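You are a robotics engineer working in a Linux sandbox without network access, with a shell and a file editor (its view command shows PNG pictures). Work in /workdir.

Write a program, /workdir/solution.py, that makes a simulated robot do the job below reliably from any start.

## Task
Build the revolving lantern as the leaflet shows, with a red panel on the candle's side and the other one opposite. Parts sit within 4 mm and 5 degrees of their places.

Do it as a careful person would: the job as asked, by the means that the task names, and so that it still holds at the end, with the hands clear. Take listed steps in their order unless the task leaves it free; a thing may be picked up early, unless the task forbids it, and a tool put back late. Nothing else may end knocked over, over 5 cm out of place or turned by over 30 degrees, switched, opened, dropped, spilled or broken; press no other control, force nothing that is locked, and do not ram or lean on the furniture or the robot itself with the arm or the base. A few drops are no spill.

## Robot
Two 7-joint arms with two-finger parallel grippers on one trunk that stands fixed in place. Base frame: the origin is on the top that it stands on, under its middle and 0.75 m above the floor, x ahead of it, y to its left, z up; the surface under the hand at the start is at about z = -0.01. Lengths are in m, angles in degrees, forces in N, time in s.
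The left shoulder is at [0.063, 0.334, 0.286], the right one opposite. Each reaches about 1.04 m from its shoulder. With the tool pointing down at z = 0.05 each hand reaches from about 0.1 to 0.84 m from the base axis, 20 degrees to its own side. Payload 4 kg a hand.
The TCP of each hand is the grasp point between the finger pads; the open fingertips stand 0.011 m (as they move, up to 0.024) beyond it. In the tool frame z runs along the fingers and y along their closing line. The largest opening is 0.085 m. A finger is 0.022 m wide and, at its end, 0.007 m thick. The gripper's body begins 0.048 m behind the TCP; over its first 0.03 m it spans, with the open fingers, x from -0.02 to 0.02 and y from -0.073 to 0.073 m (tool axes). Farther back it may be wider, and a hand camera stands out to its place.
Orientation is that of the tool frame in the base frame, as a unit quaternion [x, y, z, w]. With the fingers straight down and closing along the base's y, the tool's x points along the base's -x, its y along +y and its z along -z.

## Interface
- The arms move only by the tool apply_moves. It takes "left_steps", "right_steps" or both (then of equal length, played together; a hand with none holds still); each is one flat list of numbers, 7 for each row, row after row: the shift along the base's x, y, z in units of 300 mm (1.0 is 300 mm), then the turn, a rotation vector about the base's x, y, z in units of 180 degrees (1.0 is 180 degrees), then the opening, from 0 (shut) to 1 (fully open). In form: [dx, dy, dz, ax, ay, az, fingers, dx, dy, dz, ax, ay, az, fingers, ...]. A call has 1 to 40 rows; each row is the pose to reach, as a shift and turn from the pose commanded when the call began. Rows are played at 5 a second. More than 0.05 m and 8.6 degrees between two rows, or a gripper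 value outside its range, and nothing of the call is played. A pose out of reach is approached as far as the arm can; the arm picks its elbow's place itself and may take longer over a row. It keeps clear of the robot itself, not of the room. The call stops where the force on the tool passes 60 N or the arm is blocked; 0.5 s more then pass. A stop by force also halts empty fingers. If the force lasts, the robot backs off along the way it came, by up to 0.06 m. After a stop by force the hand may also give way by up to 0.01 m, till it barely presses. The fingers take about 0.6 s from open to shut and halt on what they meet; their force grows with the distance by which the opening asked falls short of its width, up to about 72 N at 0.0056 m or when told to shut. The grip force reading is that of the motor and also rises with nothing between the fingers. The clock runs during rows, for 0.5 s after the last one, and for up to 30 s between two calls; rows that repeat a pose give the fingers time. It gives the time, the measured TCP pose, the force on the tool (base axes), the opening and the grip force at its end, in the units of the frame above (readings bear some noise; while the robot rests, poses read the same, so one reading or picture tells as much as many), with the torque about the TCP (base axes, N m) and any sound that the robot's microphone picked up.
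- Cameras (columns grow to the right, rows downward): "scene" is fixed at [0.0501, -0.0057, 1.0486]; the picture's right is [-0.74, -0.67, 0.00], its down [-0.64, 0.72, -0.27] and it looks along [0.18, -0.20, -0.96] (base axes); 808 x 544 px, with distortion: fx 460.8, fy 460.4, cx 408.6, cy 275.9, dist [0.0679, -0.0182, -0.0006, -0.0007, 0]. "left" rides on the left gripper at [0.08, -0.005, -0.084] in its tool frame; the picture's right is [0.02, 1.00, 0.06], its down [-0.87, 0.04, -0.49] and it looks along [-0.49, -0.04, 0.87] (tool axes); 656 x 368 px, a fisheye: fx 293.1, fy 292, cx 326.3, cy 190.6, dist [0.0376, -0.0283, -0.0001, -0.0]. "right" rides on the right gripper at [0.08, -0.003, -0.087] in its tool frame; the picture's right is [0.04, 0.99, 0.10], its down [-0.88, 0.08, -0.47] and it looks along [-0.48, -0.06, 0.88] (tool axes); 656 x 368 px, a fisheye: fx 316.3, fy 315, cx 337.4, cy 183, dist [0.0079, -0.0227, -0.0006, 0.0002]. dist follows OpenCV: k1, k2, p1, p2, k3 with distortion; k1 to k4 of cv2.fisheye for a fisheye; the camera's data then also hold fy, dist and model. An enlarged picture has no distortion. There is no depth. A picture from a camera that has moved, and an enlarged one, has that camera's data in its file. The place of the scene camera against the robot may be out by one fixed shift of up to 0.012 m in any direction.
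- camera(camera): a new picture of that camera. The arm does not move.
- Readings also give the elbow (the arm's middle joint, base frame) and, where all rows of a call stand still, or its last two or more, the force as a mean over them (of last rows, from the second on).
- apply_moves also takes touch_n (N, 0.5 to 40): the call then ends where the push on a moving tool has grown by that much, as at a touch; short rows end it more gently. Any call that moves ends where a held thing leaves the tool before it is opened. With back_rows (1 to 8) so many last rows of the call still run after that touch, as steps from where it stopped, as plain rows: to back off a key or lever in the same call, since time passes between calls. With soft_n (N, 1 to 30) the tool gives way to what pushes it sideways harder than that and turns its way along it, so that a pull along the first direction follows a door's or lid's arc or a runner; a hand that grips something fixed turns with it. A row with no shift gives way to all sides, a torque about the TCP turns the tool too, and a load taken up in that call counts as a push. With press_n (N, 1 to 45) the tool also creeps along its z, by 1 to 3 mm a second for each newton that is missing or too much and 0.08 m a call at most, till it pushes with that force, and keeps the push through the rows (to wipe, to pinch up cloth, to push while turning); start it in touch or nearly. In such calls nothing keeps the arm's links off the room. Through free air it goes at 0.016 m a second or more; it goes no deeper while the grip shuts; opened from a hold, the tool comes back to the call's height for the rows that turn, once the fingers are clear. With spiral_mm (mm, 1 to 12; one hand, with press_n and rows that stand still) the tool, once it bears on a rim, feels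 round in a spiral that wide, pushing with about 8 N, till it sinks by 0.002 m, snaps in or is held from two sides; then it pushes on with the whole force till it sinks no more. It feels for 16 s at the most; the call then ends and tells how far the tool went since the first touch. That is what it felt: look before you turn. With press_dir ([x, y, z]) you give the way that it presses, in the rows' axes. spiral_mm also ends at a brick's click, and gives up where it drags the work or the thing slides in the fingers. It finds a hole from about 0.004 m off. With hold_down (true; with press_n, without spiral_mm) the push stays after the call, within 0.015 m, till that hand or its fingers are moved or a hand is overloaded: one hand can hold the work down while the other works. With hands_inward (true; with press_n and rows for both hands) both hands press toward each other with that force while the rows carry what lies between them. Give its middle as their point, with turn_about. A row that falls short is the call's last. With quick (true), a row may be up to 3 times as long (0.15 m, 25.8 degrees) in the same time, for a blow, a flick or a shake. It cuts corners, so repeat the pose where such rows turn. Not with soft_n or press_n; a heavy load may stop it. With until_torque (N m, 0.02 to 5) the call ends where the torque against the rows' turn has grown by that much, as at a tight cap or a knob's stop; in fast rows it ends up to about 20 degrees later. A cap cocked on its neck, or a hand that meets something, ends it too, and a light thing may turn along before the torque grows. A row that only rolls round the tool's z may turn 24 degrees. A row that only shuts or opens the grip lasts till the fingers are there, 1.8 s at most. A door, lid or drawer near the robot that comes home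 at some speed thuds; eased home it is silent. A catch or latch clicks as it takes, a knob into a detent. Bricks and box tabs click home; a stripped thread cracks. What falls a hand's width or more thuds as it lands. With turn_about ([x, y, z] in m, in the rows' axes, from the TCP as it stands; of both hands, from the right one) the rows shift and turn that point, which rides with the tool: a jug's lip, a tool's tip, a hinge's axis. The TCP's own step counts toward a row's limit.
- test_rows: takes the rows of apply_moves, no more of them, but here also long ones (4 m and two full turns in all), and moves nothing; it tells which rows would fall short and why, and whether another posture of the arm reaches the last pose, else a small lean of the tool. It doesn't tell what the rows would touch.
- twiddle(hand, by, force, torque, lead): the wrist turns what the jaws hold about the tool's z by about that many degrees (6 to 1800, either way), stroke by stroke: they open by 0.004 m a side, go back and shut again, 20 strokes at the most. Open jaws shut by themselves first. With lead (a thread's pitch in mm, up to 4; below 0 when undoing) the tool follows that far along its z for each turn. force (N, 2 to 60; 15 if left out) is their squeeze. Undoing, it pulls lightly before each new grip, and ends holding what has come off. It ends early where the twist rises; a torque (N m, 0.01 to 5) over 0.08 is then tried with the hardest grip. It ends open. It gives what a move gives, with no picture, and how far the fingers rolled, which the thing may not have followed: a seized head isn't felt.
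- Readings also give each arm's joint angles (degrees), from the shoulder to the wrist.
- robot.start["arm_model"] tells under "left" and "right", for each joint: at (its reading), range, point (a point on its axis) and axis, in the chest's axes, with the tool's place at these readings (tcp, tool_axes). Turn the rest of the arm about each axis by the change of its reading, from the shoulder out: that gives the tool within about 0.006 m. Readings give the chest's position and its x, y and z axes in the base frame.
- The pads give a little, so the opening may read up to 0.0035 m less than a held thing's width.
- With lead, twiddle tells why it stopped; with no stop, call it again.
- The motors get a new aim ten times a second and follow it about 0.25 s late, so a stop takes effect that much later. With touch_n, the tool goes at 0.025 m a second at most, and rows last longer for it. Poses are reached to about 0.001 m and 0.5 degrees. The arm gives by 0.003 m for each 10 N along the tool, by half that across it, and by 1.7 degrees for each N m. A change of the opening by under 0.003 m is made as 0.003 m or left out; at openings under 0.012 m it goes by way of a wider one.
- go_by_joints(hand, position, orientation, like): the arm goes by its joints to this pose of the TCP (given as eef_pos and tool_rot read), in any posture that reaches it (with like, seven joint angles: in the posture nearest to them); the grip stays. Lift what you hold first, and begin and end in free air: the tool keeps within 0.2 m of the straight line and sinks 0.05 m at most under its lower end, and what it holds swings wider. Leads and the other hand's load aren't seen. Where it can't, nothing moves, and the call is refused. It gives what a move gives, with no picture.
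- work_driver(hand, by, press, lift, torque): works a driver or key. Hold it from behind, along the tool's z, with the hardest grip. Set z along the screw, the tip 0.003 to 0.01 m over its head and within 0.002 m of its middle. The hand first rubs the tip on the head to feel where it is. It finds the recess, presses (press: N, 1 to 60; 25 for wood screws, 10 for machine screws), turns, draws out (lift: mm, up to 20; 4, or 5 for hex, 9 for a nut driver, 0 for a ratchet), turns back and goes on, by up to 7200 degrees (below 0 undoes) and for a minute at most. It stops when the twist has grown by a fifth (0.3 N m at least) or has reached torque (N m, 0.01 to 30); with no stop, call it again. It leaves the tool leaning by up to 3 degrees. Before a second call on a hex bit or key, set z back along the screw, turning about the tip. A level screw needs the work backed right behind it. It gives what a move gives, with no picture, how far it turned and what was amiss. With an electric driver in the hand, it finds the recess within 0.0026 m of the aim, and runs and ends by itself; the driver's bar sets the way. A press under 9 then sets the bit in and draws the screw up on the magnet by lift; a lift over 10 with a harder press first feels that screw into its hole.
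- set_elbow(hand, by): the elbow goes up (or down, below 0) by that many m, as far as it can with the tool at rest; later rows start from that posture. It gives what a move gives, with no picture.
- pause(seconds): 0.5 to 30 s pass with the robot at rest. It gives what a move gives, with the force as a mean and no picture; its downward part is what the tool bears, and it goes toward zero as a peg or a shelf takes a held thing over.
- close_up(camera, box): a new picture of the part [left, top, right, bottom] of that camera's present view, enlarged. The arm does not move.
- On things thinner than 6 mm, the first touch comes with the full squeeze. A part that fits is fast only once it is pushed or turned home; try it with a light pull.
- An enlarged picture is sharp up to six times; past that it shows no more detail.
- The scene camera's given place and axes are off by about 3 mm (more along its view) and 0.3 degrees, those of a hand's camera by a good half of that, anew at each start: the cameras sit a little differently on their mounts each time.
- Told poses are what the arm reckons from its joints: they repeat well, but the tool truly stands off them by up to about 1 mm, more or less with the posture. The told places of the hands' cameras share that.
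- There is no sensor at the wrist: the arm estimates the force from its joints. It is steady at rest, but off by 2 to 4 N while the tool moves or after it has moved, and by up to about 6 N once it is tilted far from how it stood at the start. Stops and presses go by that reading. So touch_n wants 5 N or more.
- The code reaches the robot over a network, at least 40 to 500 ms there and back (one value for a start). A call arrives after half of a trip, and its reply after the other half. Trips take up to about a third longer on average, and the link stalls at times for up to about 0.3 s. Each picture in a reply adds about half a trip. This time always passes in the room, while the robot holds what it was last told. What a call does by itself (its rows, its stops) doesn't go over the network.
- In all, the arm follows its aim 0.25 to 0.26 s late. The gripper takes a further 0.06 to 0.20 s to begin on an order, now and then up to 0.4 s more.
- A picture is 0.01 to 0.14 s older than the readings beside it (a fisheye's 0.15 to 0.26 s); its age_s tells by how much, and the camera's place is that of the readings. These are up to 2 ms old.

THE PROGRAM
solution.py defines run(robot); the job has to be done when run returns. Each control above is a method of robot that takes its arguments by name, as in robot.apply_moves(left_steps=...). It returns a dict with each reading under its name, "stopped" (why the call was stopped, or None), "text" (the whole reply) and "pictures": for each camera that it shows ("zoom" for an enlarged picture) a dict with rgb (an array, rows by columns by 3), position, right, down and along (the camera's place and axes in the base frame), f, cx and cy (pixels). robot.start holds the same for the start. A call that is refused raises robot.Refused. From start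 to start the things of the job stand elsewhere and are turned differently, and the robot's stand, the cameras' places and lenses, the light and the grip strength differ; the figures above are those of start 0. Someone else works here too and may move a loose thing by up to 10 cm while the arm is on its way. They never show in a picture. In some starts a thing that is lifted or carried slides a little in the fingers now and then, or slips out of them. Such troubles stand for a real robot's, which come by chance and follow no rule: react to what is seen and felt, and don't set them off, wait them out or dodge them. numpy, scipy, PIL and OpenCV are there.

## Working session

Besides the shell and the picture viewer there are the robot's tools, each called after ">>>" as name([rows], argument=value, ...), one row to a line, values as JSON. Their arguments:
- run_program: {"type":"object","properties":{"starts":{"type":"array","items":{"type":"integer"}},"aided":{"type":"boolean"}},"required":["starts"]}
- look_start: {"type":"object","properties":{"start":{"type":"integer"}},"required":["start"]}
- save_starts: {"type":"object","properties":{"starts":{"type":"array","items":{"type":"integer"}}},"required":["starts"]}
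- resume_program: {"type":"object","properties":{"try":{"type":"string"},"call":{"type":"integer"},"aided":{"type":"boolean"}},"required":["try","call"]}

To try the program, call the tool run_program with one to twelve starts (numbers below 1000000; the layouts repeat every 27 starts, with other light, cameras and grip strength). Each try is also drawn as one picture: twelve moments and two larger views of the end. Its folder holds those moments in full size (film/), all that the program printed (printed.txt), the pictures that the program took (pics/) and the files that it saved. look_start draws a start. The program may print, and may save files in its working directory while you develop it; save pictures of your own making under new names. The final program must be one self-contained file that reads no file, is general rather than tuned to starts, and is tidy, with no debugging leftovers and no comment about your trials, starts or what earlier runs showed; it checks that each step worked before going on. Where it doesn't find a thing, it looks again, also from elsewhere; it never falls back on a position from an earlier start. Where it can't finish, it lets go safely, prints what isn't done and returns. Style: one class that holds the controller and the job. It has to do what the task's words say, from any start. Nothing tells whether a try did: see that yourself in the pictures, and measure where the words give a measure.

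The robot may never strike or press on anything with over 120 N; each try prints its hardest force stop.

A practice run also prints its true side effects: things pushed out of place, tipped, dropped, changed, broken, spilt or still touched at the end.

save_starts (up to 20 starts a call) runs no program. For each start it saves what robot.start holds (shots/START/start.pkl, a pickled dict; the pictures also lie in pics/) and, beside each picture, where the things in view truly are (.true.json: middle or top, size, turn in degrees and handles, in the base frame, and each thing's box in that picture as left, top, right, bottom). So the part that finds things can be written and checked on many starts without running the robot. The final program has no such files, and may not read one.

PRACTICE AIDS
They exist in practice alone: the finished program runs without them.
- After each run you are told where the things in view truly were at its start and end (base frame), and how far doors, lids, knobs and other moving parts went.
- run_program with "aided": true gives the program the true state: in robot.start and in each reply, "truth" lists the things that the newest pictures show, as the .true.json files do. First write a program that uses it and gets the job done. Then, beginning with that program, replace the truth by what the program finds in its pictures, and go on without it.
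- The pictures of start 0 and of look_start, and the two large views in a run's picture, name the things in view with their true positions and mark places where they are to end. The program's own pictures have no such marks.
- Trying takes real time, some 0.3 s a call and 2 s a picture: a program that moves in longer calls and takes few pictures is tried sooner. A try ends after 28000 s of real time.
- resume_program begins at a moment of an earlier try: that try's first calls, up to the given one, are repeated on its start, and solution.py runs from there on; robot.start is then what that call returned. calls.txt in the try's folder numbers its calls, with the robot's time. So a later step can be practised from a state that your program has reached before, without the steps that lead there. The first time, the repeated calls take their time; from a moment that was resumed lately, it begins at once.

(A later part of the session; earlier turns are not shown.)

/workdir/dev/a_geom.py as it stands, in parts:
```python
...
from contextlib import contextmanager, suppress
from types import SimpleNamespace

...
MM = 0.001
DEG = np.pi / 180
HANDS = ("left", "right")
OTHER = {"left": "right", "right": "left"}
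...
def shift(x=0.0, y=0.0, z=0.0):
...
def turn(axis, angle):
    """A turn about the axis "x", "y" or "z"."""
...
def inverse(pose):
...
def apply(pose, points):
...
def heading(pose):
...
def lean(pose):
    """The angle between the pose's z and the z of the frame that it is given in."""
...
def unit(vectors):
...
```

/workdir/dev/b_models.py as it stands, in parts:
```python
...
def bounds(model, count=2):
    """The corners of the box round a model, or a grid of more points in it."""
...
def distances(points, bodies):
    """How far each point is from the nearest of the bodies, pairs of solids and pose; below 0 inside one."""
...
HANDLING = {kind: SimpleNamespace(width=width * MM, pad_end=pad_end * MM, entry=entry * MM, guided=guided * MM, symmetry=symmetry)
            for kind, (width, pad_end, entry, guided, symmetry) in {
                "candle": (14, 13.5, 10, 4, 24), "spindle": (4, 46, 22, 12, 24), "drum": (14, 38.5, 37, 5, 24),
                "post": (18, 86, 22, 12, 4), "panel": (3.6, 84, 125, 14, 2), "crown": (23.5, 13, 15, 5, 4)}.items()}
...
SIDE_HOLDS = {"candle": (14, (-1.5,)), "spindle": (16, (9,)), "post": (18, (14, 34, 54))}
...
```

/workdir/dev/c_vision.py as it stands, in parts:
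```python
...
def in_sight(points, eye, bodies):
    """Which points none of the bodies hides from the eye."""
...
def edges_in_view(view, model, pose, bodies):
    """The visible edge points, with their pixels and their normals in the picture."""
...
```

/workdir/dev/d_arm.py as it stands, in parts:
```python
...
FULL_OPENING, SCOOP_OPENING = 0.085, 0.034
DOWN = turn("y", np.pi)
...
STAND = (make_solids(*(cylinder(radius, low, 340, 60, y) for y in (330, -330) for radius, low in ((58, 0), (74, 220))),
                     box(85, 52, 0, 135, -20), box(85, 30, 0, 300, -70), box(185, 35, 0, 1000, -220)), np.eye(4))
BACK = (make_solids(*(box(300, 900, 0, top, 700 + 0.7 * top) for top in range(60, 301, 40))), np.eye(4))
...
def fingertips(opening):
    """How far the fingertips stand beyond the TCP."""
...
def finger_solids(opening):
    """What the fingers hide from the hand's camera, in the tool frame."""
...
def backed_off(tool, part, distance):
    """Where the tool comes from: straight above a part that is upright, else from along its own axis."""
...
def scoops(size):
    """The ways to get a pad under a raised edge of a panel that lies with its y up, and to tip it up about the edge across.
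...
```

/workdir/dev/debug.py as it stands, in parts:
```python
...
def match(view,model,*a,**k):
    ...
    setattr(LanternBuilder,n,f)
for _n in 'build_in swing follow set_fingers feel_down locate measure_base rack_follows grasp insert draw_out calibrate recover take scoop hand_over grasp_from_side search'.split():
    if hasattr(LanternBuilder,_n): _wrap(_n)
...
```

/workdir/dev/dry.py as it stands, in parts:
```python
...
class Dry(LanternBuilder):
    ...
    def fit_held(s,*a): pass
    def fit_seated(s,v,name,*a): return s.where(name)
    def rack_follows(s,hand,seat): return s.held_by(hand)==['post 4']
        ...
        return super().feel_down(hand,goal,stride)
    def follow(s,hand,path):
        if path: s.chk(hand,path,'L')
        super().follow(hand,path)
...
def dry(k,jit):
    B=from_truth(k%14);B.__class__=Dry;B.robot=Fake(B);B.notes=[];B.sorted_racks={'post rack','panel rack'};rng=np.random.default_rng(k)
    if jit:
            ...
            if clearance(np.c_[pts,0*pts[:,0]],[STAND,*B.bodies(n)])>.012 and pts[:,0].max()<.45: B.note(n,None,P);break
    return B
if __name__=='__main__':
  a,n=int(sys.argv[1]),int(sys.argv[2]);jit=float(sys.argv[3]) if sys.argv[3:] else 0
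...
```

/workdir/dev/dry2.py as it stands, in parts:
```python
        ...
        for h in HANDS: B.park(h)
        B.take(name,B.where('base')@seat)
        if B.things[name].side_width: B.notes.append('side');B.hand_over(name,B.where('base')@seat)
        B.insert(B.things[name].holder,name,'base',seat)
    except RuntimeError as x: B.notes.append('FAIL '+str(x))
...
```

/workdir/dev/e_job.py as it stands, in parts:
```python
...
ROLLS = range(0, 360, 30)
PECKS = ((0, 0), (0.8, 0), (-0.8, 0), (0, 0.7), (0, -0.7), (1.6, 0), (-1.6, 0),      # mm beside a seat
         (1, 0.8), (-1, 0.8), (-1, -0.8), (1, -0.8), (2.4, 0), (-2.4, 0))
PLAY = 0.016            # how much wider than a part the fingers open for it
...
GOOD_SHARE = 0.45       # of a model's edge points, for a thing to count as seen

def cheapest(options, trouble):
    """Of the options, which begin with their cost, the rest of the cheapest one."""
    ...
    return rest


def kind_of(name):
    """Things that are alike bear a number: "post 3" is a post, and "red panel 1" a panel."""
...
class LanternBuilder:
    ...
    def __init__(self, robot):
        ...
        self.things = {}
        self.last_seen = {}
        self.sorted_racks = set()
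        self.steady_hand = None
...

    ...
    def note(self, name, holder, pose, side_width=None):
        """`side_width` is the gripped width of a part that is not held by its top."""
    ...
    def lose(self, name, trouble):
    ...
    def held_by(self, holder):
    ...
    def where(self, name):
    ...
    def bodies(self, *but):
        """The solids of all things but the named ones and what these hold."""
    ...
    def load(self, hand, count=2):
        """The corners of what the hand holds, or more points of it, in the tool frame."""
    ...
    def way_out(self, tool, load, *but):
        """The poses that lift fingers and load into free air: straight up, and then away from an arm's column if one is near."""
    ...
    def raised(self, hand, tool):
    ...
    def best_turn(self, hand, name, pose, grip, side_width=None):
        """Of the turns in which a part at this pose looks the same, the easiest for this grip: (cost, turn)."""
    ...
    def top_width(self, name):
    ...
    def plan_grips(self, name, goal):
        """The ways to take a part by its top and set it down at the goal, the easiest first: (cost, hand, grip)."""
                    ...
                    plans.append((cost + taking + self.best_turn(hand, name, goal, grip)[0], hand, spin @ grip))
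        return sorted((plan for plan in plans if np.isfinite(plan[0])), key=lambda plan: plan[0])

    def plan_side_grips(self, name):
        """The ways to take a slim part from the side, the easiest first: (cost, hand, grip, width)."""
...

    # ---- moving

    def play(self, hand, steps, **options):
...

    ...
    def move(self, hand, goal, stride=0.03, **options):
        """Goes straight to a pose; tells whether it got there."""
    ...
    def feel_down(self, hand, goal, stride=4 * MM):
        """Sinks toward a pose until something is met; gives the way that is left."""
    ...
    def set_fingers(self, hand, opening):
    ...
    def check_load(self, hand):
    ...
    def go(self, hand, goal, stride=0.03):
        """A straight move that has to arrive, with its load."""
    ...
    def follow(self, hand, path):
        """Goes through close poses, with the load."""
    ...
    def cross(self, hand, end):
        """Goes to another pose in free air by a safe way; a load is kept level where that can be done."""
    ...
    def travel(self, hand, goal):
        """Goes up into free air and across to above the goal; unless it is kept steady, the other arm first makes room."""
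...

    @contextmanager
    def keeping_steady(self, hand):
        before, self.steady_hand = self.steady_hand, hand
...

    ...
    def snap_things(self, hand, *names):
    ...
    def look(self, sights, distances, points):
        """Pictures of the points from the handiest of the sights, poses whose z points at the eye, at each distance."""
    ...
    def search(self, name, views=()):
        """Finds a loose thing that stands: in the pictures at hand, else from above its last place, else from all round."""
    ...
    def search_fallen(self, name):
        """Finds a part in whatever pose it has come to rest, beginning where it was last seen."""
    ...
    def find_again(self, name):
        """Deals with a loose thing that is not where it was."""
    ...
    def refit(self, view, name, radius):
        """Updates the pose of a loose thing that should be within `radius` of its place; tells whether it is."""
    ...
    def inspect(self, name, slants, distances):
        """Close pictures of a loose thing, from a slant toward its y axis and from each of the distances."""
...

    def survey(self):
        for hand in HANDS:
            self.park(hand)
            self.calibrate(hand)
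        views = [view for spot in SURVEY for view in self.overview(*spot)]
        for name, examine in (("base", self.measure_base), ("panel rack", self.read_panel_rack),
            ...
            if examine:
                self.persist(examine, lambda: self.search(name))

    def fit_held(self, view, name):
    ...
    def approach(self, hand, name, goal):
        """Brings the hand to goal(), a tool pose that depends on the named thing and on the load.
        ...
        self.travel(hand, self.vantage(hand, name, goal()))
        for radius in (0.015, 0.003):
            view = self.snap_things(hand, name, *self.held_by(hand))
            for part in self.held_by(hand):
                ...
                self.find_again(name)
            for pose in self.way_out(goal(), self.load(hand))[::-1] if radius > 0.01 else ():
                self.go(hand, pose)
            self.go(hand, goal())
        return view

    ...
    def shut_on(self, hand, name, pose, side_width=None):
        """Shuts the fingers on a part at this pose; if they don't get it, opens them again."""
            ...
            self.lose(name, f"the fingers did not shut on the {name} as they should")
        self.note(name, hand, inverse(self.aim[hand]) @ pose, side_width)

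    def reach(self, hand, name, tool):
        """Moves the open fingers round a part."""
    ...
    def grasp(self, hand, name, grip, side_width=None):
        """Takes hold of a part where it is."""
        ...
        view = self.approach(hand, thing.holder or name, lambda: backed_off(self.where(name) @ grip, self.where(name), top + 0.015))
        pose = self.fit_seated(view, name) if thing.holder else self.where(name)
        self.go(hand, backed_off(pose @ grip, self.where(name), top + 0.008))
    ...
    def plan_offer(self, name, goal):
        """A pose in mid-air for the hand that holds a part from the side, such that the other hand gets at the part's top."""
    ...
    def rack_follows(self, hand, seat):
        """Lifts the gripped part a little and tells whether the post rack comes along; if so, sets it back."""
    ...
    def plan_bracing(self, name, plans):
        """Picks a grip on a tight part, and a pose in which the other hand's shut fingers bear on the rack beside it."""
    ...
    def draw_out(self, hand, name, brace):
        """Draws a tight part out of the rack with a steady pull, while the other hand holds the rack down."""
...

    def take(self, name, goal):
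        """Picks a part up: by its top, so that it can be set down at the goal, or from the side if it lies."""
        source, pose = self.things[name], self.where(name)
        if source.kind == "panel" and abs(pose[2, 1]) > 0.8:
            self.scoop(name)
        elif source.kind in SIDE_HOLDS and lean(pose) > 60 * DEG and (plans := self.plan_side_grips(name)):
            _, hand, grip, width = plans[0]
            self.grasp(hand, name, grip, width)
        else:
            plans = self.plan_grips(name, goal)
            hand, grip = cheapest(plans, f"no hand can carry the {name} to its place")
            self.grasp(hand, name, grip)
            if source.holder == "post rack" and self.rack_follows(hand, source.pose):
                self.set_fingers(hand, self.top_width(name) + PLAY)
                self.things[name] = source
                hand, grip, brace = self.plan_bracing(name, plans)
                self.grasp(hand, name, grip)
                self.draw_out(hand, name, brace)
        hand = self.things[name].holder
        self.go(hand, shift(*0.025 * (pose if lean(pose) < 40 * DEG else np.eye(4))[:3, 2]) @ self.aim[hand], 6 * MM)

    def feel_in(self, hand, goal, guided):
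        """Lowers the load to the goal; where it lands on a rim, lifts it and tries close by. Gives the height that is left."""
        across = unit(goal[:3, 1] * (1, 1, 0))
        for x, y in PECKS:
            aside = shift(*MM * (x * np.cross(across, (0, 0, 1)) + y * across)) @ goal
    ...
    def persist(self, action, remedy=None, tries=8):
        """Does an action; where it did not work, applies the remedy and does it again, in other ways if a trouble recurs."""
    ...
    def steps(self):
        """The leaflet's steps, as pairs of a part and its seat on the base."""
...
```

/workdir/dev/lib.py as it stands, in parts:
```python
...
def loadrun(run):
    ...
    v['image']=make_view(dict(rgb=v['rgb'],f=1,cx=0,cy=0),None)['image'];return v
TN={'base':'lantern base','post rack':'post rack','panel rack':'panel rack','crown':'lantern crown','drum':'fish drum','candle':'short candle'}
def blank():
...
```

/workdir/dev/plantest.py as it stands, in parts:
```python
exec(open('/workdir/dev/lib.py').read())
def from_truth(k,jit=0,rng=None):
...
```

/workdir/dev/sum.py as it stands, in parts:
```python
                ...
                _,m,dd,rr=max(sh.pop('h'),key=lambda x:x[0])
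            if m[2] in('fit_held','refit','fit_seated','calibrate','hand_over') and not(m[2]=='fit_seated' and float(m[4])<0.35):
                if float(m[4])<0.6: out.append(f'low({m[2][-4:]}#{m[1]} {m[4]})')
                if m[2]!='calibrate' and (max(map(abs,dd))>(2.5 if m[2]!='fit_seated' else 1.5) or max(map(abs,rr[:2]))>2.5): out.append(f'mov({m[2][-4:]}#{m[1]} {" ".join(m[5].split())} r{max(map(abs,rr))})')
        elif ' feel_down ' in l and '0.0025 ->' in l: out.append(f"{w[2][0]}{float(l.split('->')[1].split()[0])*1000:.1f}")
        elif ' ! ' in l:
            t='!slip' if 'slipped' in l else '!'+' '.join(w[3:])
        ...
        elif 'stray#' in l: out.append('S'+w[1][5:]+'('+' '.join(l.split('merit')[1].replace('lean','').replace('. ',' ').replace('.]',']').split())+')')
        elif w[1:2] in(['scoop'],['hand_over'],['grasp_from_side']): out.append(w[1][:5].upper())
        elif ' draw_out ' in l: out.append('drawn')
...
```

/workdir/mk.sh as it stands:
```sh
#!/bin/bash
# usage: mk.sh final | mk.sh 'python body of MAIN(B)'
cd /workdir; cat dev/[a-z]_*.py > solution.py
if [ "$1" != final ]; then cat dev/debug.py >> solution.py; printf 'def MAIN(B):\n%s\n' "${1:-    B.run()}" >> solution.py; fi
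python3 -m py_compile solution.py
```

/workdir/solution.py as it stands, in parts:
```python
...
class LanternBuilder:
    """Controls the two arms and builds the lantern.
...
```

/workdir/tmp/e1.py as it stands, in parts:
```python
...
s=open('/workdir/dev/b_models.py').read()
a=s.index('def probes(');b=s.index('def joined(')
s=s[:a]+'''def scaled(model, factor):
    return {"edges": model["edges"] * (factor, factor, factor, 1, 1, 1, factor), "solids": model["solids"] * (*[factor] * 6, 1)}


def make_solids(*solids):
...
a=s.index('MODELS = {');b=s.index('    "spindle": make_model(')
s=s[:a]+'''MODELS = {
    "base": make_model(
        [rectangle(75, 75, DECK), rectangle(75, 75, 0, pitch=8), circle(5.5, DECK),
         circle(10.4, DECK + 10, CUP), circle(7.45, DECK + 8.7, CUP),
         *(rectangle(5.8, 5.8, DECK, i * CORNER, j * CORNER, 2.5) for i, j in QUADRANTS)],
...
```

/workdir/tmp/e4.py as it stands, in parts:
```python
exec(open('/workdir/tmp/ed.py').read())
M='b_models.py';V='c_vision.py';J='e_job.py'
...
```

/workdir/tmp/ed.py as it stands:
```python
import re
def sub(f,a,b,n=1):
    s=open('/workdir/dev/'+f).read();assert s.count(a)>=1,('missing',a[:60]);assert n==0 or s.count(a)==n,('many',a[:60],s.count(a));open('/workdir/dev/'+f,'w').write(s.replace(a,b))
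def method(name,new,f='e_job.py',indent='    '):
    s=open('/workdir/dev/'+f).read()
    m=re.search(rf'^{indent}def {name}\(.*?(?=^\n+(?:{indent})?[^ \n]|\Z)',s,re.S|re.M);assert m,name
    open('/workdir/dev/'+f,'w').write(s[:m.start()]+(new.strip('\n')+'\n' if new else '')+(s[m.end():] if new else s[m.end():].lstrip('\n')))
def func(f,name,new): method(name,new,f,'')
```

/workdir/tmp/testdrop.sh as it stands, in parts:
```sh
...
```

```bash
cd /workdir && export OMP_NUM_THREADS=1 OPENBLAS_NUM_THREADS=1 && python3 - <<'E'
exec(open('tmp/ed.py').read())
func('e_job.py','cheapest','''
def feasible(options):
    """Of the options, which begin with their cost, those that can be done, the cheapest first."""
    return sorted((option for option in options if np.isfinite(option[0])), key=lambda option: option[0])


def cheapest(options, trouble):
    """What follows the cost in the cheapest option."""
    if not feasible(options):
        raise RuntimeError(trouble)
    return feasible(options)[0][1:]
''')
sub('e_job.py','return sorted((plan for plan in plans if np.isfinite(plan[0])), key=lambda plan: plan[0])','return feasible(plans)',2)
sub('e_job.py','''    # ---- moving
''','''    def plan_scoops(self, name):
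        """The ways to get a pad under a panel that lies aslant on something, the easiest first: (cost, hand, scoop)."""
        if self.where(name)[2, 1] < 0:
            self.note(name, None, self.where(name) @ turn("z", np.pi))
        pose, obstacles, plans = self.where(name), self.obstacles(name), []
        for hand, (cost, under, tipped, grip) in itertools.product(HANDS, scoops(self.size)):
            tools = [pose @ under, pose @ under @ shift(z=-0.04), pose @ tipped @ grip, shift(z=0.2) @ pose @ tipped @ grip]
            plans.append((cost + self.cost(hand, tools, SCOOP_OPENING, obstacles) + grip[2, 0], hand, under, tipped, grip))
        return feasible(plans)

    # ---- moving
''')
method('scoop','''
    def scoop(self, name, hand, under, tipped, grip):
        """Tips a panel up by a raised edge and shuts the fingers on that edge."""
        self.set_fingers(hand, SCOOP_OPENING)
        self.approach(hand, name, lambda: self.where(name) @ under @ shift(z=-0.035))
        pose = self.where(name)
        self.reach(hand, name, pose @ under)
        self.go(hand, pose @ tipped @ grip, 4 * MM)
        self.set_fingers(hand, 0.0)
        self.go(hand, shift(z=0.02) @ self.aim[hand], 6 * MM)
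        self.shut_on(hand, name, self.aim[hand] @ inverse(grip), self.top_width(name))

    def drag(self, name):
        """Draws a part that lies toward more open table, with the shut fingers pressed on its bulk."""
        pose, model, obstacles, options = self.where(name), self.model(kind_of(name)), self.obstacles(name), []
        points, top = apply(pose, bounds(model, 5)), apply(pose, max(model["solids"], key=lambda solid: solid[3:6].prod())[:3])
        while distances(top[None], [(model["solids"], pose)]) < 0:
            top[2] += MM
        ways = [0.05 * turn("z", side * DEG)[:3, 0] for side in ROLLS]
        way = max(ways, key=lambda way: sum(np.minimum(distances(points + part * way, [STAND, BACK, *self.bodies(name)]), 0.08).mean()
                                            for part in (0.5, 1)) + 0.002 * self.variety * self.random.random())
        for hand, yaw, tilt in itertools.product(HANDS, ROLLS, np.array([0, 15, -15, 30, -30, 45, -45]) * DEG):
            tool = shift(*top) @ turn("z", yaw * DEG) @ DOWN @ turn("y", tilt) @ shift(np.sign(tilt) * 9 * MM, 0, -fingertips(0))
            tools = [tool, shift(*way) @ tool, shift(z=0.03) @ tool, self.raised(hand, tool)]
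            options.append((self.cost(hand, tools, 0, obstacles) + 8 * abs(tilt), hand, inverse(pose) @ tool))
        hand, touch = cheapest(options, f"no hand reaches the {name}")
        self.set_fingers(hand, 0.0)
        self.approach(hand, name, lambda: shift(z=0.03) @ self.where(name) @ touch)
        self.go(hand, shift(z=0.01) @ self.where(name) @ touch)
        self.feel_down(hand, shift(z=-0.01) @ self.where(name) @ touch, 1.5 * MM)
        self.move(hand, shift(*way) @ self.aim[hand], 4 * MM)
        self.move(hand, shift(z=0.02) @ self.aim[hand], 4 * MM)
        self.note(name, None, shift(*way) @ self.where(name))
''')
method('take','''
    def take(self, name, goal):
        """Picks a part up: by its top, so that it can be set down at the goal, or from the side if it lies."""
        source, pose = self.things[name], self.where(name)
        if source.kind == "panel" and abs(pose[2, 1]) > 0.8 and (plans := self.plan_scoops(name)):
            self.scoop(name, *plans[0][1:])
        elif source.kind in SIDE_HOLDS and lean(pose) > 60 * DEG and (plans := self.plan_side_grips(name)):
            _, hand, grip, width = plans[0]
            self.grasp(hand, name, grip, width)
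        elif plans := self.plan_grips(name, goal):
            _, hand, grip = plans[0]
            self.grasp(hand, name, grip)
            if source.holder == "post rack" and self.rack_follows(hand, source.pose):
                self.set_fingers(hand, self.top_width(name) + PLAY)
                self.things[name] = source
                hand, grip, brace = self.plan_bracing(name, plans)
                self.grasp(hand, name, grip)
                self.draw_out(hand, name, brace)
        else:
            if not source.holder:
                self.drag(name)
            raise RuntimeError(f"the fingers had no room to take the {name}")
        hand = self.things[name].holder
        self.go(hand, shift(*0.025 * (pose if lean(pose) < 40 * DEG else np.eye(4))[:3, 2]) @ self.aim[hand], 6 * MM)
''')
method('hand_over','''
    def look_at_held(self, name):
        """The free hand looks how a part sits in the other one, as squarely on the pads as it can."""
        thing, model = self.things[name], self.model(kind_of(name))
        tool, corners = self.aim[thing.holder], apply(self.where(name), bounds(model, 3))
        fingers, pads = [(finger_solids(self.width(thing.holder)), tool)], tool @ shift(z=0.015)
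        sights = [shift(*corners.mean(0)) @ turn("z", side * DEG) @ turn("y", slant * DEG) for slant in (75, 55, 35) for side in ROLLS]
        sights.sort(key=lambda sight: -min(abs(sight[:3, 2] @ tool[:3, 1]), 0.7) * in_sight(corners, apply(sight, (0, 0, 0.28)), fingers).mean())
        view, = self.look([sight @ turn("z", roll * DEG) for sight in sights for roll in ROLLS], [0.28], 1.4 * corners - 0.4 * corners.mean(0))
        spread = block_diag(*[tool[:3, :3]] * 2, 1) * (8 * MM, MM, 8 * MM, DEG, 8 * DEG, DEG, 0.003)
        poses = [pads @ turn("y", angle * DEG) @ inverse(pads) @ self.where(name) for angle in sorted(range(-24, 25, 2), key=abs)]
        pose, _, share = match(view, model, poses, [], spread @ spread.T, 0.02, tool[:3, ::2].T)
        if share < GOOD_SHARE:
            raise RuntimeError(f"the {name} is not seen in the {thing.holder} hand")
        thing.pose = inverse(tool) @ pose

    def hand_over(self, name, goal):
        """Passes a part that is held from the side to the other hand, which takes it by its top."""
        giver, width = self.things[name].holder, self.things[name].side_width
        self.travel(giver, self.plan_offer(name, goal))
        self.set_fingers(OTHER[giver], self.top_width(name) + PLAY)
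        with self.keeping_steady(giver):
            self.look_at_held(name)
            taker, grip = cheapest(self.plan_grips(name, goal), f"the other hand does not get at the {name}")
            pose = self.where(name)
            self.travel(taker, backed_off(pose @ grip, pose, 0.08))
            self.reach(taker, name, pose @ grip)
            self.shut_on(taker, name, pose)
        self.set_fingers(giver, width + PLAY)
        self.go(giver, self.aim[giver] @ shift(z=-0.08), 0.01)
''')
sub('dry2.py',"        B.take(name,B.where('base')@seat)\n","""        for i in range(3):
            try: B.take(name,B.where('base')@seat);break
            except RuntimeError as x:
                B.notes.append('('+str(x)[:22]+')')
                if i==2: raise
""")
sub('debug.py',"scoop hand_over grasp_from_side search","scoop hand_over drag search")
sub('sum.py',"['grasp_from_side']","['drag']")
sub('sum.py',"'calibrate','hand_over')","'calibrate','look_at_held')")
E
(timeout 560 python3 dev/dry2.py '018_start[24]*' > tmp/d1.txt 2>&1 & timeout 560 python3 dev/dry2.py '018_start3*' > tmp/d2.txt 2>&1; wait; cat tmp/d1.txt tmp/d2.txt | grep -v 'drum\|crown')
```

```text
27 candle 0.56 [-0. -3. -0.] 90 90 0 2 (no hand reaches the ca) (no hand reaches the ca) (no hand reaches the ca) FAIL no hand reaches the candle
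27 yellow panel 2 0.89 [ 1. -1. -1.] 105 105 0 5 J[106  12 564 139] side
40 candle 0.74 [ 1. -0. -1.] 90 90 4 7 side
40 post 2 0.46 [-1. -2.  2.] 13 13 5 1 po:l-34
30 candle 0.69 [ 0. -3.  0.] 90 90 0 8 side
30 post 2 0.77 [ 2.  0. -0.] 90 90 0 6 (the fingers had no roo) side
30 yellow panel 2 0.83 [ 2. -0.  2.] 77 77 0 4 side
33 candle 0.76 [ 1.  0. -0.] 90 89 0 8 side
33 post 2 0.83 [ 2.  2. -0.] 90 90 0 5 side
33 yellow panel 2 0.91 [-0.  1. -5.] 94 96 0 8 J[167   8 408  47] side (J) J[ 37  11 334 101] (J)
34 candle 0.56 [ 0. -1.  0.] 90 90 0 7 side
34 post 2 0.61 [ 0. -1. -5.] 0 1 0 1
34 post 3 0.68 [-1.  1. -0.] 90 90 0 7 side J[  8  30  44 179]
34 yellow panel 2 0.81 [-2. -1.  1.] 98 105 0 6 side
37 candle 0.69 [ 0.  2. -0.] 90 90 0 7 side
37 spindle 0.59 [ 1. -1. -1.] 90 90 0 7 side (J)
37 post 2 0.67 [ 0. -2. -5.] 0 0 0 1
37 yellow panel 2 0.80 [-0.  1.  1.] 105 104 0 5 J[107  11 564 171] side
37 red panel 1 0.81 [ 0. -1.  4.] 71 72 0 4 (the fingers had no roo) side
```

```bash
cd /workdir && grep -n -B6 -m1 'not where it was' runs/021_start6/log.txt | cut -c1-200; grep -n -B6 -m1 'not where it was' runs/021_start28/log.txt | cut -c1-200; python3 - <<'E'
exec(open('/workdir/dev/lib.py').read())
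for r,n in(('021_start6','fish drum'),('021_start28','lantern crown')):
    L=loadrun(r);last=None
    for v in L['views']:
        for t in v['truth'] or []:
            if t['name']==n:
                if last is None or np.linalg.norm(np.subtract(t['centre'],last[1]))>.005: print(r,last,v['t'],t['centre'],t['yaw'])
                last=(v['t'],t['centre'])
E
```

```text
98- 185.3 ===== drum call 89 real 275
99- 190.6   set_fingers left 0.0307 -> None w 0.0308 g 0.2 F [0.9, 0.2, 0.7] e [ 0.2 -0.2  0.   0.  -0.1  0.1]
100- 197.5   swing right <280.0 -620.0 360.0 y-0.0 t-0.0> -> None q [-52.9, 7.0, 0.4, 89.2, -0.2, 83.9, 53.4] dq 1
101- 204.0   swing left <130.0 -163.8 219.4 y-90.0 t24.0> -> None q [76.7, 16.8, -3.0, 109.5, -6.7, 30.1, 15.6] dq 3
102- 205.1    fit#125 v21 refit drum share 0.88 size 0.999 d [ 1.4 -0.2 -0.1] [ 0. -0. -0.]
103- 209.1    fit#126 v22 refit drum share 0.17 size 1.000 d [ 2.3 -0.4 -0. ] [-0.  0. -0.]
104: 209.1  ! grasp the drum is not where it was
370- 785.4   build_in yellow panel 2 <-0.0 -55.6 27.8 y180.0 t0.0> -> None 
371- 785.4 ===== crown call 386 real 989
372- 790.2   set_fingers right 0.0393 -> None w 0.0388 g 0.0 F [-0.2, -1.4, -1.7] e [-0.3 -0.4  0.3  0.  -0.1  0.2]
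373- 795.0   swing right <369.7 -401.5 215.9 y81.9 t12.0> -> None q [-22.7, 10.0, 2.1, 115.2, -13.9, 59.2, 114.3] dq 2
374- 796.2    fit#269 v72 refit crown share 0.96 size 1.002 d [-0.7 -1.   0.2] [ 0.  -0.1  0.5]
375- 800.4    fit#270 v73 refit crown share 0.05 size 0.999 d [ 1.7 -1.9 -0.1] [ 0.  -0.   0.4]
376: 800.4  ! grasp the crown is not where it was
021_start6 None 6.8 [0.132, -0.172, 0.026] 45.0
021_start6 (205.1, [0.132, -0.172, 0.026]) 209.1 [0.165, -0.108, 0.026] 45.0
021_start6 (321.8, [0.165, -0.108, 0.026]) 334.9 [0.332, -0.121, 0.226] 74.0
021_start6 (334.9, [0.332, -0.121, 0.226]) 340.1 [0.333, -0.122, 0.141] 74.0
021_start6 (340.1, [0.333, -0.122, 0.141]) 351.7 [0.333, -0.122, 0.089] 74.0
021_start28 None 6.5 [0.369, -0.399, 0.013] 112.0
021_start28 (796.2, [0.369, -0.399, 0.013]) 800.4 [0.281, -0.381, 0.013] 117.0
021_start28 (890.4, [0.281, -0.381, 0.013]) 907.4 [0.206, -0.088, 0.212] 98.0
021_start28 (907.4, [0.206, -0.088, 0.212]) 914.6 [0.206, -0.019, 0.172] 96.0
021_start28 (914.6, [0.206, -0.019, 0.172]) 925.9 [0.205, -0.018, 0.15] 97.0
```

```bash
cd /workdir && grep -n "def drag\|def look_at_held\|def let_go\|def plan_scoops\|self.homes" dev/e_job.py; sed -n '/def feel_in/,$p' dev/e_job.py
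```

```text
187:    def plan_scoops(self, name):
658:    def drag(self, name):
697:    def look_at_held(self, name):
    def feel_in(self, hand, goal, guided):
        """Lowers the load to the goal; where it lands on a rim, lifts it and tries close by. Gives the height that is left."""
        across = unit(goal[:3, 1] * (1, 1, 0))
        for x, y in PECKS:
            aside = shift(*MM * (x * np.cross(across, (0, 0, 1)) + y * across)) @ goal
            if x or y:
                self.go(hand, shift(z=4 * MM) @ self.aim[hand])
                self.go(hand, shift(z=(self.aim[hand] - goal)[2, 3]) @ aside)
            left = self.feel_down(hand, aside, 2.5 * MM)
            if left < guided:
                break
        return left

    def insert(self, hand, name, holder, seat):
        """Lowers the held part into its seat, lets go, and checks that it sits there."""
        thing, handling = self.things[name], HANDLING[kind_of(name)]
        spin = self.best_turn(hand, name, self.where(holder) @ seat, inverse(thing.pose))[1]

        def goal():
            return self.where(holder) @ seat @ spin @ inverse(thing.pose)

        self.approach(hand, holder, lambda: shift(z=handling.entry * self.size + 0.012) @ goal())
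        left = self.feel_in(hand, shift(z=-0.7 * MM) @ goal(), handling.guided)
        self.check_load(hand)
        if left > handling.guided:
            raise RuntimeError(f"the {name} stopped {left / MM:.0f} mm short of its seat")
        self.set_fingers(hand, self.top_width(name) + PLAY)
        self.note(name, holder, seat)
        self.go(hand, shift(z=0.06) @ self.aim[hand], 0.015)
        view = self.snap_things(hand, holder)
        self.refit(view, holder, 0.004)
        self.fit_seated(view, name)

    def persist(self, action, remedy=None, tries=8):
        """Does an action; where it did not work, applies the remedy and does it again, in other ways if a trouble recurs."""
        troubles = []
        try:
            while True:
                try:
                    return action()
                except RuntimeError as trouble:
                    self.variety = 4 * troubles.count(str(trouble))
                    troubles.append(str(trouble))
                    if len(troubles) == tries:
                        raise
                    print(f"{trouble}; trying again")
                    if remedy:
                        remedy()
        finally:
            self.variety = 0

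    def recover(self, name, seats):
        """Looks for a lost part: in the seats, pairs of holder and pose, that it may have fallen into, then on the table."""
        for holder, seat in seats:
            view, = self.inspect(holder, (22, -22, 10, -10), (0.36,))
            if not self.refit(view, holder, 0.015):
                self.find_again(holder)
            self.note(name, holder, seat)
            last_seen = self.last_seen[name]
            try:
                self.fit_seated(view, name)
                return
            except RuntimeError:
                self.last_seen[name] = last_seen
        self.search_fallen(name)

    def build_in(self, name, seat):
        home = self.things[name]

        def carry():
            if name not in self.things:
                self.recover(name, [(home.holder, home.pose), ("base", seat)][not home.holder:])
            if self.things[name].holder not in (*HANDS, "base"):
                self.take(name, self.where("base") @ seat)
            if self.things[name].side_width:
                self.hand_over(name, self.where("base") @ seat)
            if self.things[name].holder != "base":
                self.insert(self.things[name].holder, name, "base", seat)

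        self.persist(carry)

    def steps(self):
        """The leaflet's steps, as pairs of a part and its seat on the base."""
        yield "candle", self.seat(CUP, 0, DECK)
        yield "spindle", self.seat(0, 0, DECK)
        yield "drum", self.seat(0, 0, DECK + 33.5)
        corners = sorted((self.seat(i * CORNER, j * CORNER, DECK) for i, j in QUADRANTS),
                         key=lambda seat: np.linalg.norm((self.where("base") @ seat)[:3, 3] - SHOULDERS["right"]))
        for number, seat in enumerate(corners, 1):
            yield f"post {number}", seat
        sides = {"yellow panel 1": 0, "yellow panel 2": 180, "red panel 1": -90, "red panel 2": 90}
        for name in sorted(sides, key=lambda name: -np.linalg.norm(self.where(name)[:3, 3] - SHOULDERS["right"])):
            yield name, self.seat(0, CORNER, DECK, sides[name] * DEG)
        yield "crown", self.seat(0, 0, DECK + 110)

    def run(self):
        self.survey()
        for name, seat in self.steps():
            self.build_in(name, seat)
        for hand in HANDS:
            self.park(hand)


def run(robot):
    LanternBuilder(robot).run()
```

```bash
cd /workdir; python3 - <<'E'
exec(open('tmp/ed.py').read())
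method('fit_seated','''
    def fit_seated(self, view, name, place):
        """The pose of a part that should stand at this place in a holder, or None if it isn't seen there."""
        spread = [MM, MM, MM, 1.5 * DEG, 1.5 * DEG, 3 * DEG * (HANDLING[kind_of(name)].symmetry <= 4), 0.006]
        poses = [place @ turn("x", angle * DEG) for angle in (0, 1, -1, 2, -2)]
        pose, _, share = match(view, self.model(kind_of(name)), poses, self.bodies(name), spread, 3 * MM)
        return pose @ turn("z", heading(place) - heading(pose)) if share > GOOD_SHARE else None

    def check_seated(self, view, name):
        """The pose of a part in its holder; if the picture shows its place without it, it is lost."""
        place = self.where(name)
        if len(edges_in_view(view, self.model(kind_of(name)), place, self.bodies(name))[0]) < 25:
            return place
        pose = self.fit_seated(view, name, place)
        if pose is None:
            self.lose(name, f"the {name} does not stand in the {self.things[name].holder}")
        return pose
''')
sub('e_job.py','pose = self.fit_seated(view, name) if thing.holder','pose = self.check_seated(view, name) if thing.holder')
sub('e_job.py','''        self.note(name, hand, inverse(self.aim[hand]) @ pose, side_width)
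''','''        self.note(name, hand, inverse(self.aim[hand]) @ pose, side_width)
        self.last_seen[name] = pose
''')
sub('e_job.py','''    @contextmanager
''','''    def descend(self, hand, goal):
        for pose in (*self.way_out(goal, self.load(hand))[::-1], goal):
            self.go(hand, pose)

    @contextmanager
''')
sub('e_job.py','''        for radius in (0.015, 0.003):
            view = self.snap_things''','''        for radius, advance in ((0.015, self.descend), (0.003, self.go)):
            view = self.snap_things''')
sub('e_job.py','''            for pose in self.way_out(goal(), self.load(hand))[::-1] if radius > 0.01 else ():
                self.go(hand, pose)
            self.go(hand, goal())
''','''            advance(hand, goal())
''')
method('feel_in','''
    def feel_in(self, hand, goal, guided):
        """Lowers the load till it bears; where that is on a rim, lifts it and tries close by. Gives its height over the goal."""
        across, beyond = unit(goal[:3, 1] * (1, 1, 0)), 3.5 * MM
        for x, y in PECKS:
            aside = shift(*MM * (x * np.cross(across, (0, 0, 1)) + y * across)) @ goal
            if x or y:
                self.go(hand, shift(z=4 * MM) @ self.aim[hand])
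                self.go(hand, shift(z=(self.aim[hand] - goal)[2, 3]) @ aside)
            left = self.feel_down(hand, shift(z=-beyond) @ aside, 2.5 * MM) - beyond
            if left < guided:
                break
        if 2 * MM < left < guided:
            left = self.feel_down(hand, shift(z=-beyond) @ aside, 1.5 * MM) - beyond
        return left
''')
method('insert','''
    def insert(self, name, holder, seat):
        """Lowers a held part into its seat, lets go, and checks that it sits there."""
        thing, handling = self.things[name], HANDLING[kind_of(name)]
        hand = thing.holder
        spin, = cheapest([self.best_turn(hand, name, self.where(holder) @ seat, inverse(thing.pose))],
                         f"the {hand} hand does not get the {name} to the {holder}")

        def goal():
            return self.where(holder) @ seat @ spin @ inverse(thing.pose)

        self.approach(hand, holder, lambda: shift(z=handling.entry * self.size + 0.012) @ goal())
        left = self.feel_in(hand, goal(), handling.guided)
        self.check_load(hand)
        if not -2.8 * MM < left < handling.guided:
            raise RuntimeError(f"the {name} did not come to bear in its seat")
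        self.set_fingers(hand, self.top_width(name) + PLAY)
        self.note(name, holder, seat)
        self.go(hand, shift(z=0.06) @ self.aim[hand], 0.015)
        view = self.snap_things(hand, holder)
        self.refit(view, holder, 0.004)
        self.check_seated(view, name)

    def put_back(self, name):
        """Sets a held part down where it came from."""
        thing, home = self.things[name], self.homes[name]
        hand, grip = thing.holder, inverse(thing.pose)
        if home.holder and not thing.side_width:
            self.insert(name, home.holder, home.pose)
            return
        place = self.last_seen[name] if thing.side_width else home.pose @ self.best_turn(hand, name, home.pose, grip)[1]
        self.travel(hand, place @ grip)
        self.descend(hand, shift(z=0.03) @ place @ grip)
        self.feel_down(hand, shift(z=-0.03) @ place @ grip, 2.5 * MM)
        self.set_fingers(hand, self.width(hand) + PLAY)
        self.note(name, None, place)
''')
method('recover','''
    def recover(self, name, seats):
        """Looks for a lost part: in the seats, pairs of holder and pose, that it may have fallen into, then on the table."""
        for holder, seat in seats:
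            view, = self.inspect(holder, (22, -22, 10, -10), (0.36,))
            if not self.refit(view, holder, 0.015):
                self.find_again(holder)
            if self.fit_seated(view, name, self.where(holder) @ seat) is not None:
                self.note(name, holder, seat)
                return
        self.search_fallen(name)
''')
method('build_in','''
    def carry(self, name, seat):
        """Brings a part to its seat on the base, from wherever it is by now."""
        home = self.homes[name]
        if name not in self.things:
            self.recover(name, [(home.holder, home.pose), ("base", seat)][not home.holder:])
        thing, goal = self.things[name], self.where("base") @ seat
        if thing.holder in HANDS and not thing.side_width:
            if np.isinf(self.best_turn(thing.holder, name, goal, inverse(thing.pose))[0]):
                self.put_back(name)
        if self.things[name].holder not in (*HANDS, "base"):
            self.take(name, goal)
        if self.things[name].side_width:
            self.hand_over(name, goal)
        if self.things[name].holder != "base":
            self.insert(name, "base", seat)

    def build_in(self, name, seat):
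        self.persist(lambda: self.carry(name, seat))
''')
method('run','''
    def clear_hands(self):
        """Sets down what the hands still hold and takes them away from the work."""
        chores = [partial(self.put_back, name) for hand in HANDS for name in self.held_by(hand)]
        for chore in (*chores, *(partial(self.park, hand) for hand in HANDS)):
            try:
                self.persist(chore, tries=2)
            except (RuntimeError, self.robot.Refused) as trouble:
                print(f"While clearing the hands, {trouble}.")

    def run(self):
        missing = ["all parts"]
        try:
            self.persist(self.survey, tries=2)
            seats = dict(self.steps())
            missing = list(seats)
            for name, seat in seats.items():
                self.build_in(name, seat)
                missing.remove(name)
            print("The lantern is built.")
        except (RuntimeError, self.robot.Refused) as trouble:
            print(f"Not done, because {trouble}. Still to be built in: {', '.join(missing)}.")
        finally:
            self.clear_hands()
''')
sub('a_geom.py','from types import','from functools import partial\nfrom types import')
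sub('e_job.py','''        self.last_seen = {}
''','''        self.homes = {}
        self.last_seen = {}
''')
sub('e_job.py','''    def survey(self):
        for hand''','''    def survey(self):
        """Finds all things of the job."""
        self.things.clear()
        self.sorted_racks.clear()
        for hand''')
sub('e_job.py','''                self.persist(examine, lambda: self.search(name))
''','''                self.persist(examine, partial(self.search, name), tries=4)
        self.homes = dict(self.things)
''')
sub('e_job.py',"                except RuntimeError as trouble:\n                    self.variety","                except (RuntimeError, self.robot.Refused) as trouble:\n                    self.variety")
sub('dry.py',"def fit_seated(s,v,name,*a)","def check_seated(s,v,name,*a)")
sub('dry.py',"B.insert(B.things[name].holder,name,","B.insert(name,")
sub('dry2.py',"B.insert(B.things[name].holder,name,","B.insert(name,")
sub('dry.py',"    def follow(s,","    def feel_in(s,hand,goal,g): s.go(hand,goal);return 0\n    def follow(s,")
sub('dry.py',"    return B\nif","    B.homes=dict(B.things);return B\nif")
sub('sum.py',"*1000:.1f}\")\n        elif ' ! '","*1000-3.5:.1f}\")\n        elif ' ! '")
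E
python3 - <<'E'
import cv2,json,glob,numpy as np
ims=[]
for k in range(14):
    best=None
    for f in glob.glob(f'/workdir/shots/{k}/pics/*.true.json'):
        for t in json.load(open(f))['things']:
            if t['name']=='leaflet':
                b=[int(x) for x in t['box']];im=cv2.imread(f.replace('.true.json','.png'))[max(0,b[1]):b[3],max(0,b[0]):b[2]]
                if 'scene' in f and im.size: best=im
    if best is not None: ims.append(cv2.resize(best,(200,200),interpolation=cv2.INTER_CUBIC))
while len(ims)%5: ims.append(ims[0]*0)
cv2.imwrite('/workdir/tmp/a.png',np.vstack([np.hstack(ims[i:i+5]) for i in range(0,len(ims),5)]))
E
```

```text
(no output)
```

View /workdir/tmp/a.png

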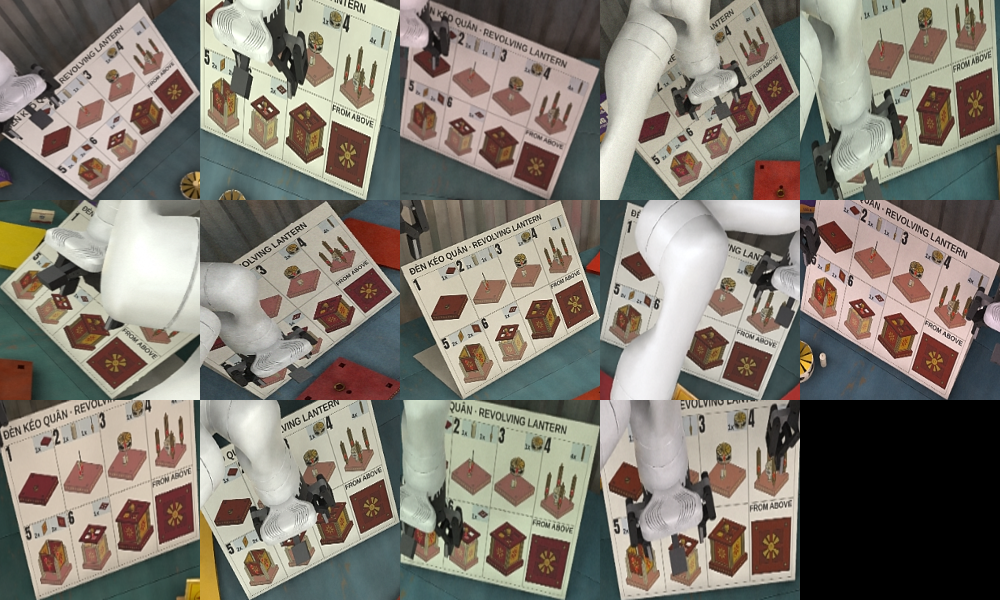

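```bash
cd /workdir && cat > tmp/main_drop.py <<'E'
    B.survey();rng=np.random.default_rng(int(B.size*1e7))
    for name,seat in list(B.steps()):
        if name in('post 1','post 4','yellow panel 1','red panel 2'): continue
        _DROP[:]=[name,rng.uniform(0.15,0.45)]
        if kind_of(name) in('panel','crown'):
            B.insert=lambda name,*a,home=B.things[name]: LanternBuilder.insert(B,name,home.holder,home.pose) if home.holder else B.put_back(name)
        try: B.build_in(name,seat)
        except RuntimeError as e:
            print(name,e);_DROP.clear();B.clear_hands()
    B.clear_hands()
E
sed -i 's/tries=4/tries=5/' tmp/testdrop.sh; bash tmp/testdrop.sh; grep -n 'tries=\|SECOND_SURVEY, key' solution.py | cut -c1-160
```

```text
1187:        for x, y in (last[:2, 3], *sorted(SECOND_SURVEY, key=lambda spot: np.linalg.norm(spot - last[:2, 3])))[:2]:
1296:                self.persist(examine, partial(self.search, name), tries=4)
1607:    def persist(self, action, remedy=None, tries=5):
1674:                self.persist(chore, tries=2)
1681:            self.persist(self.survey, tries=2)
```

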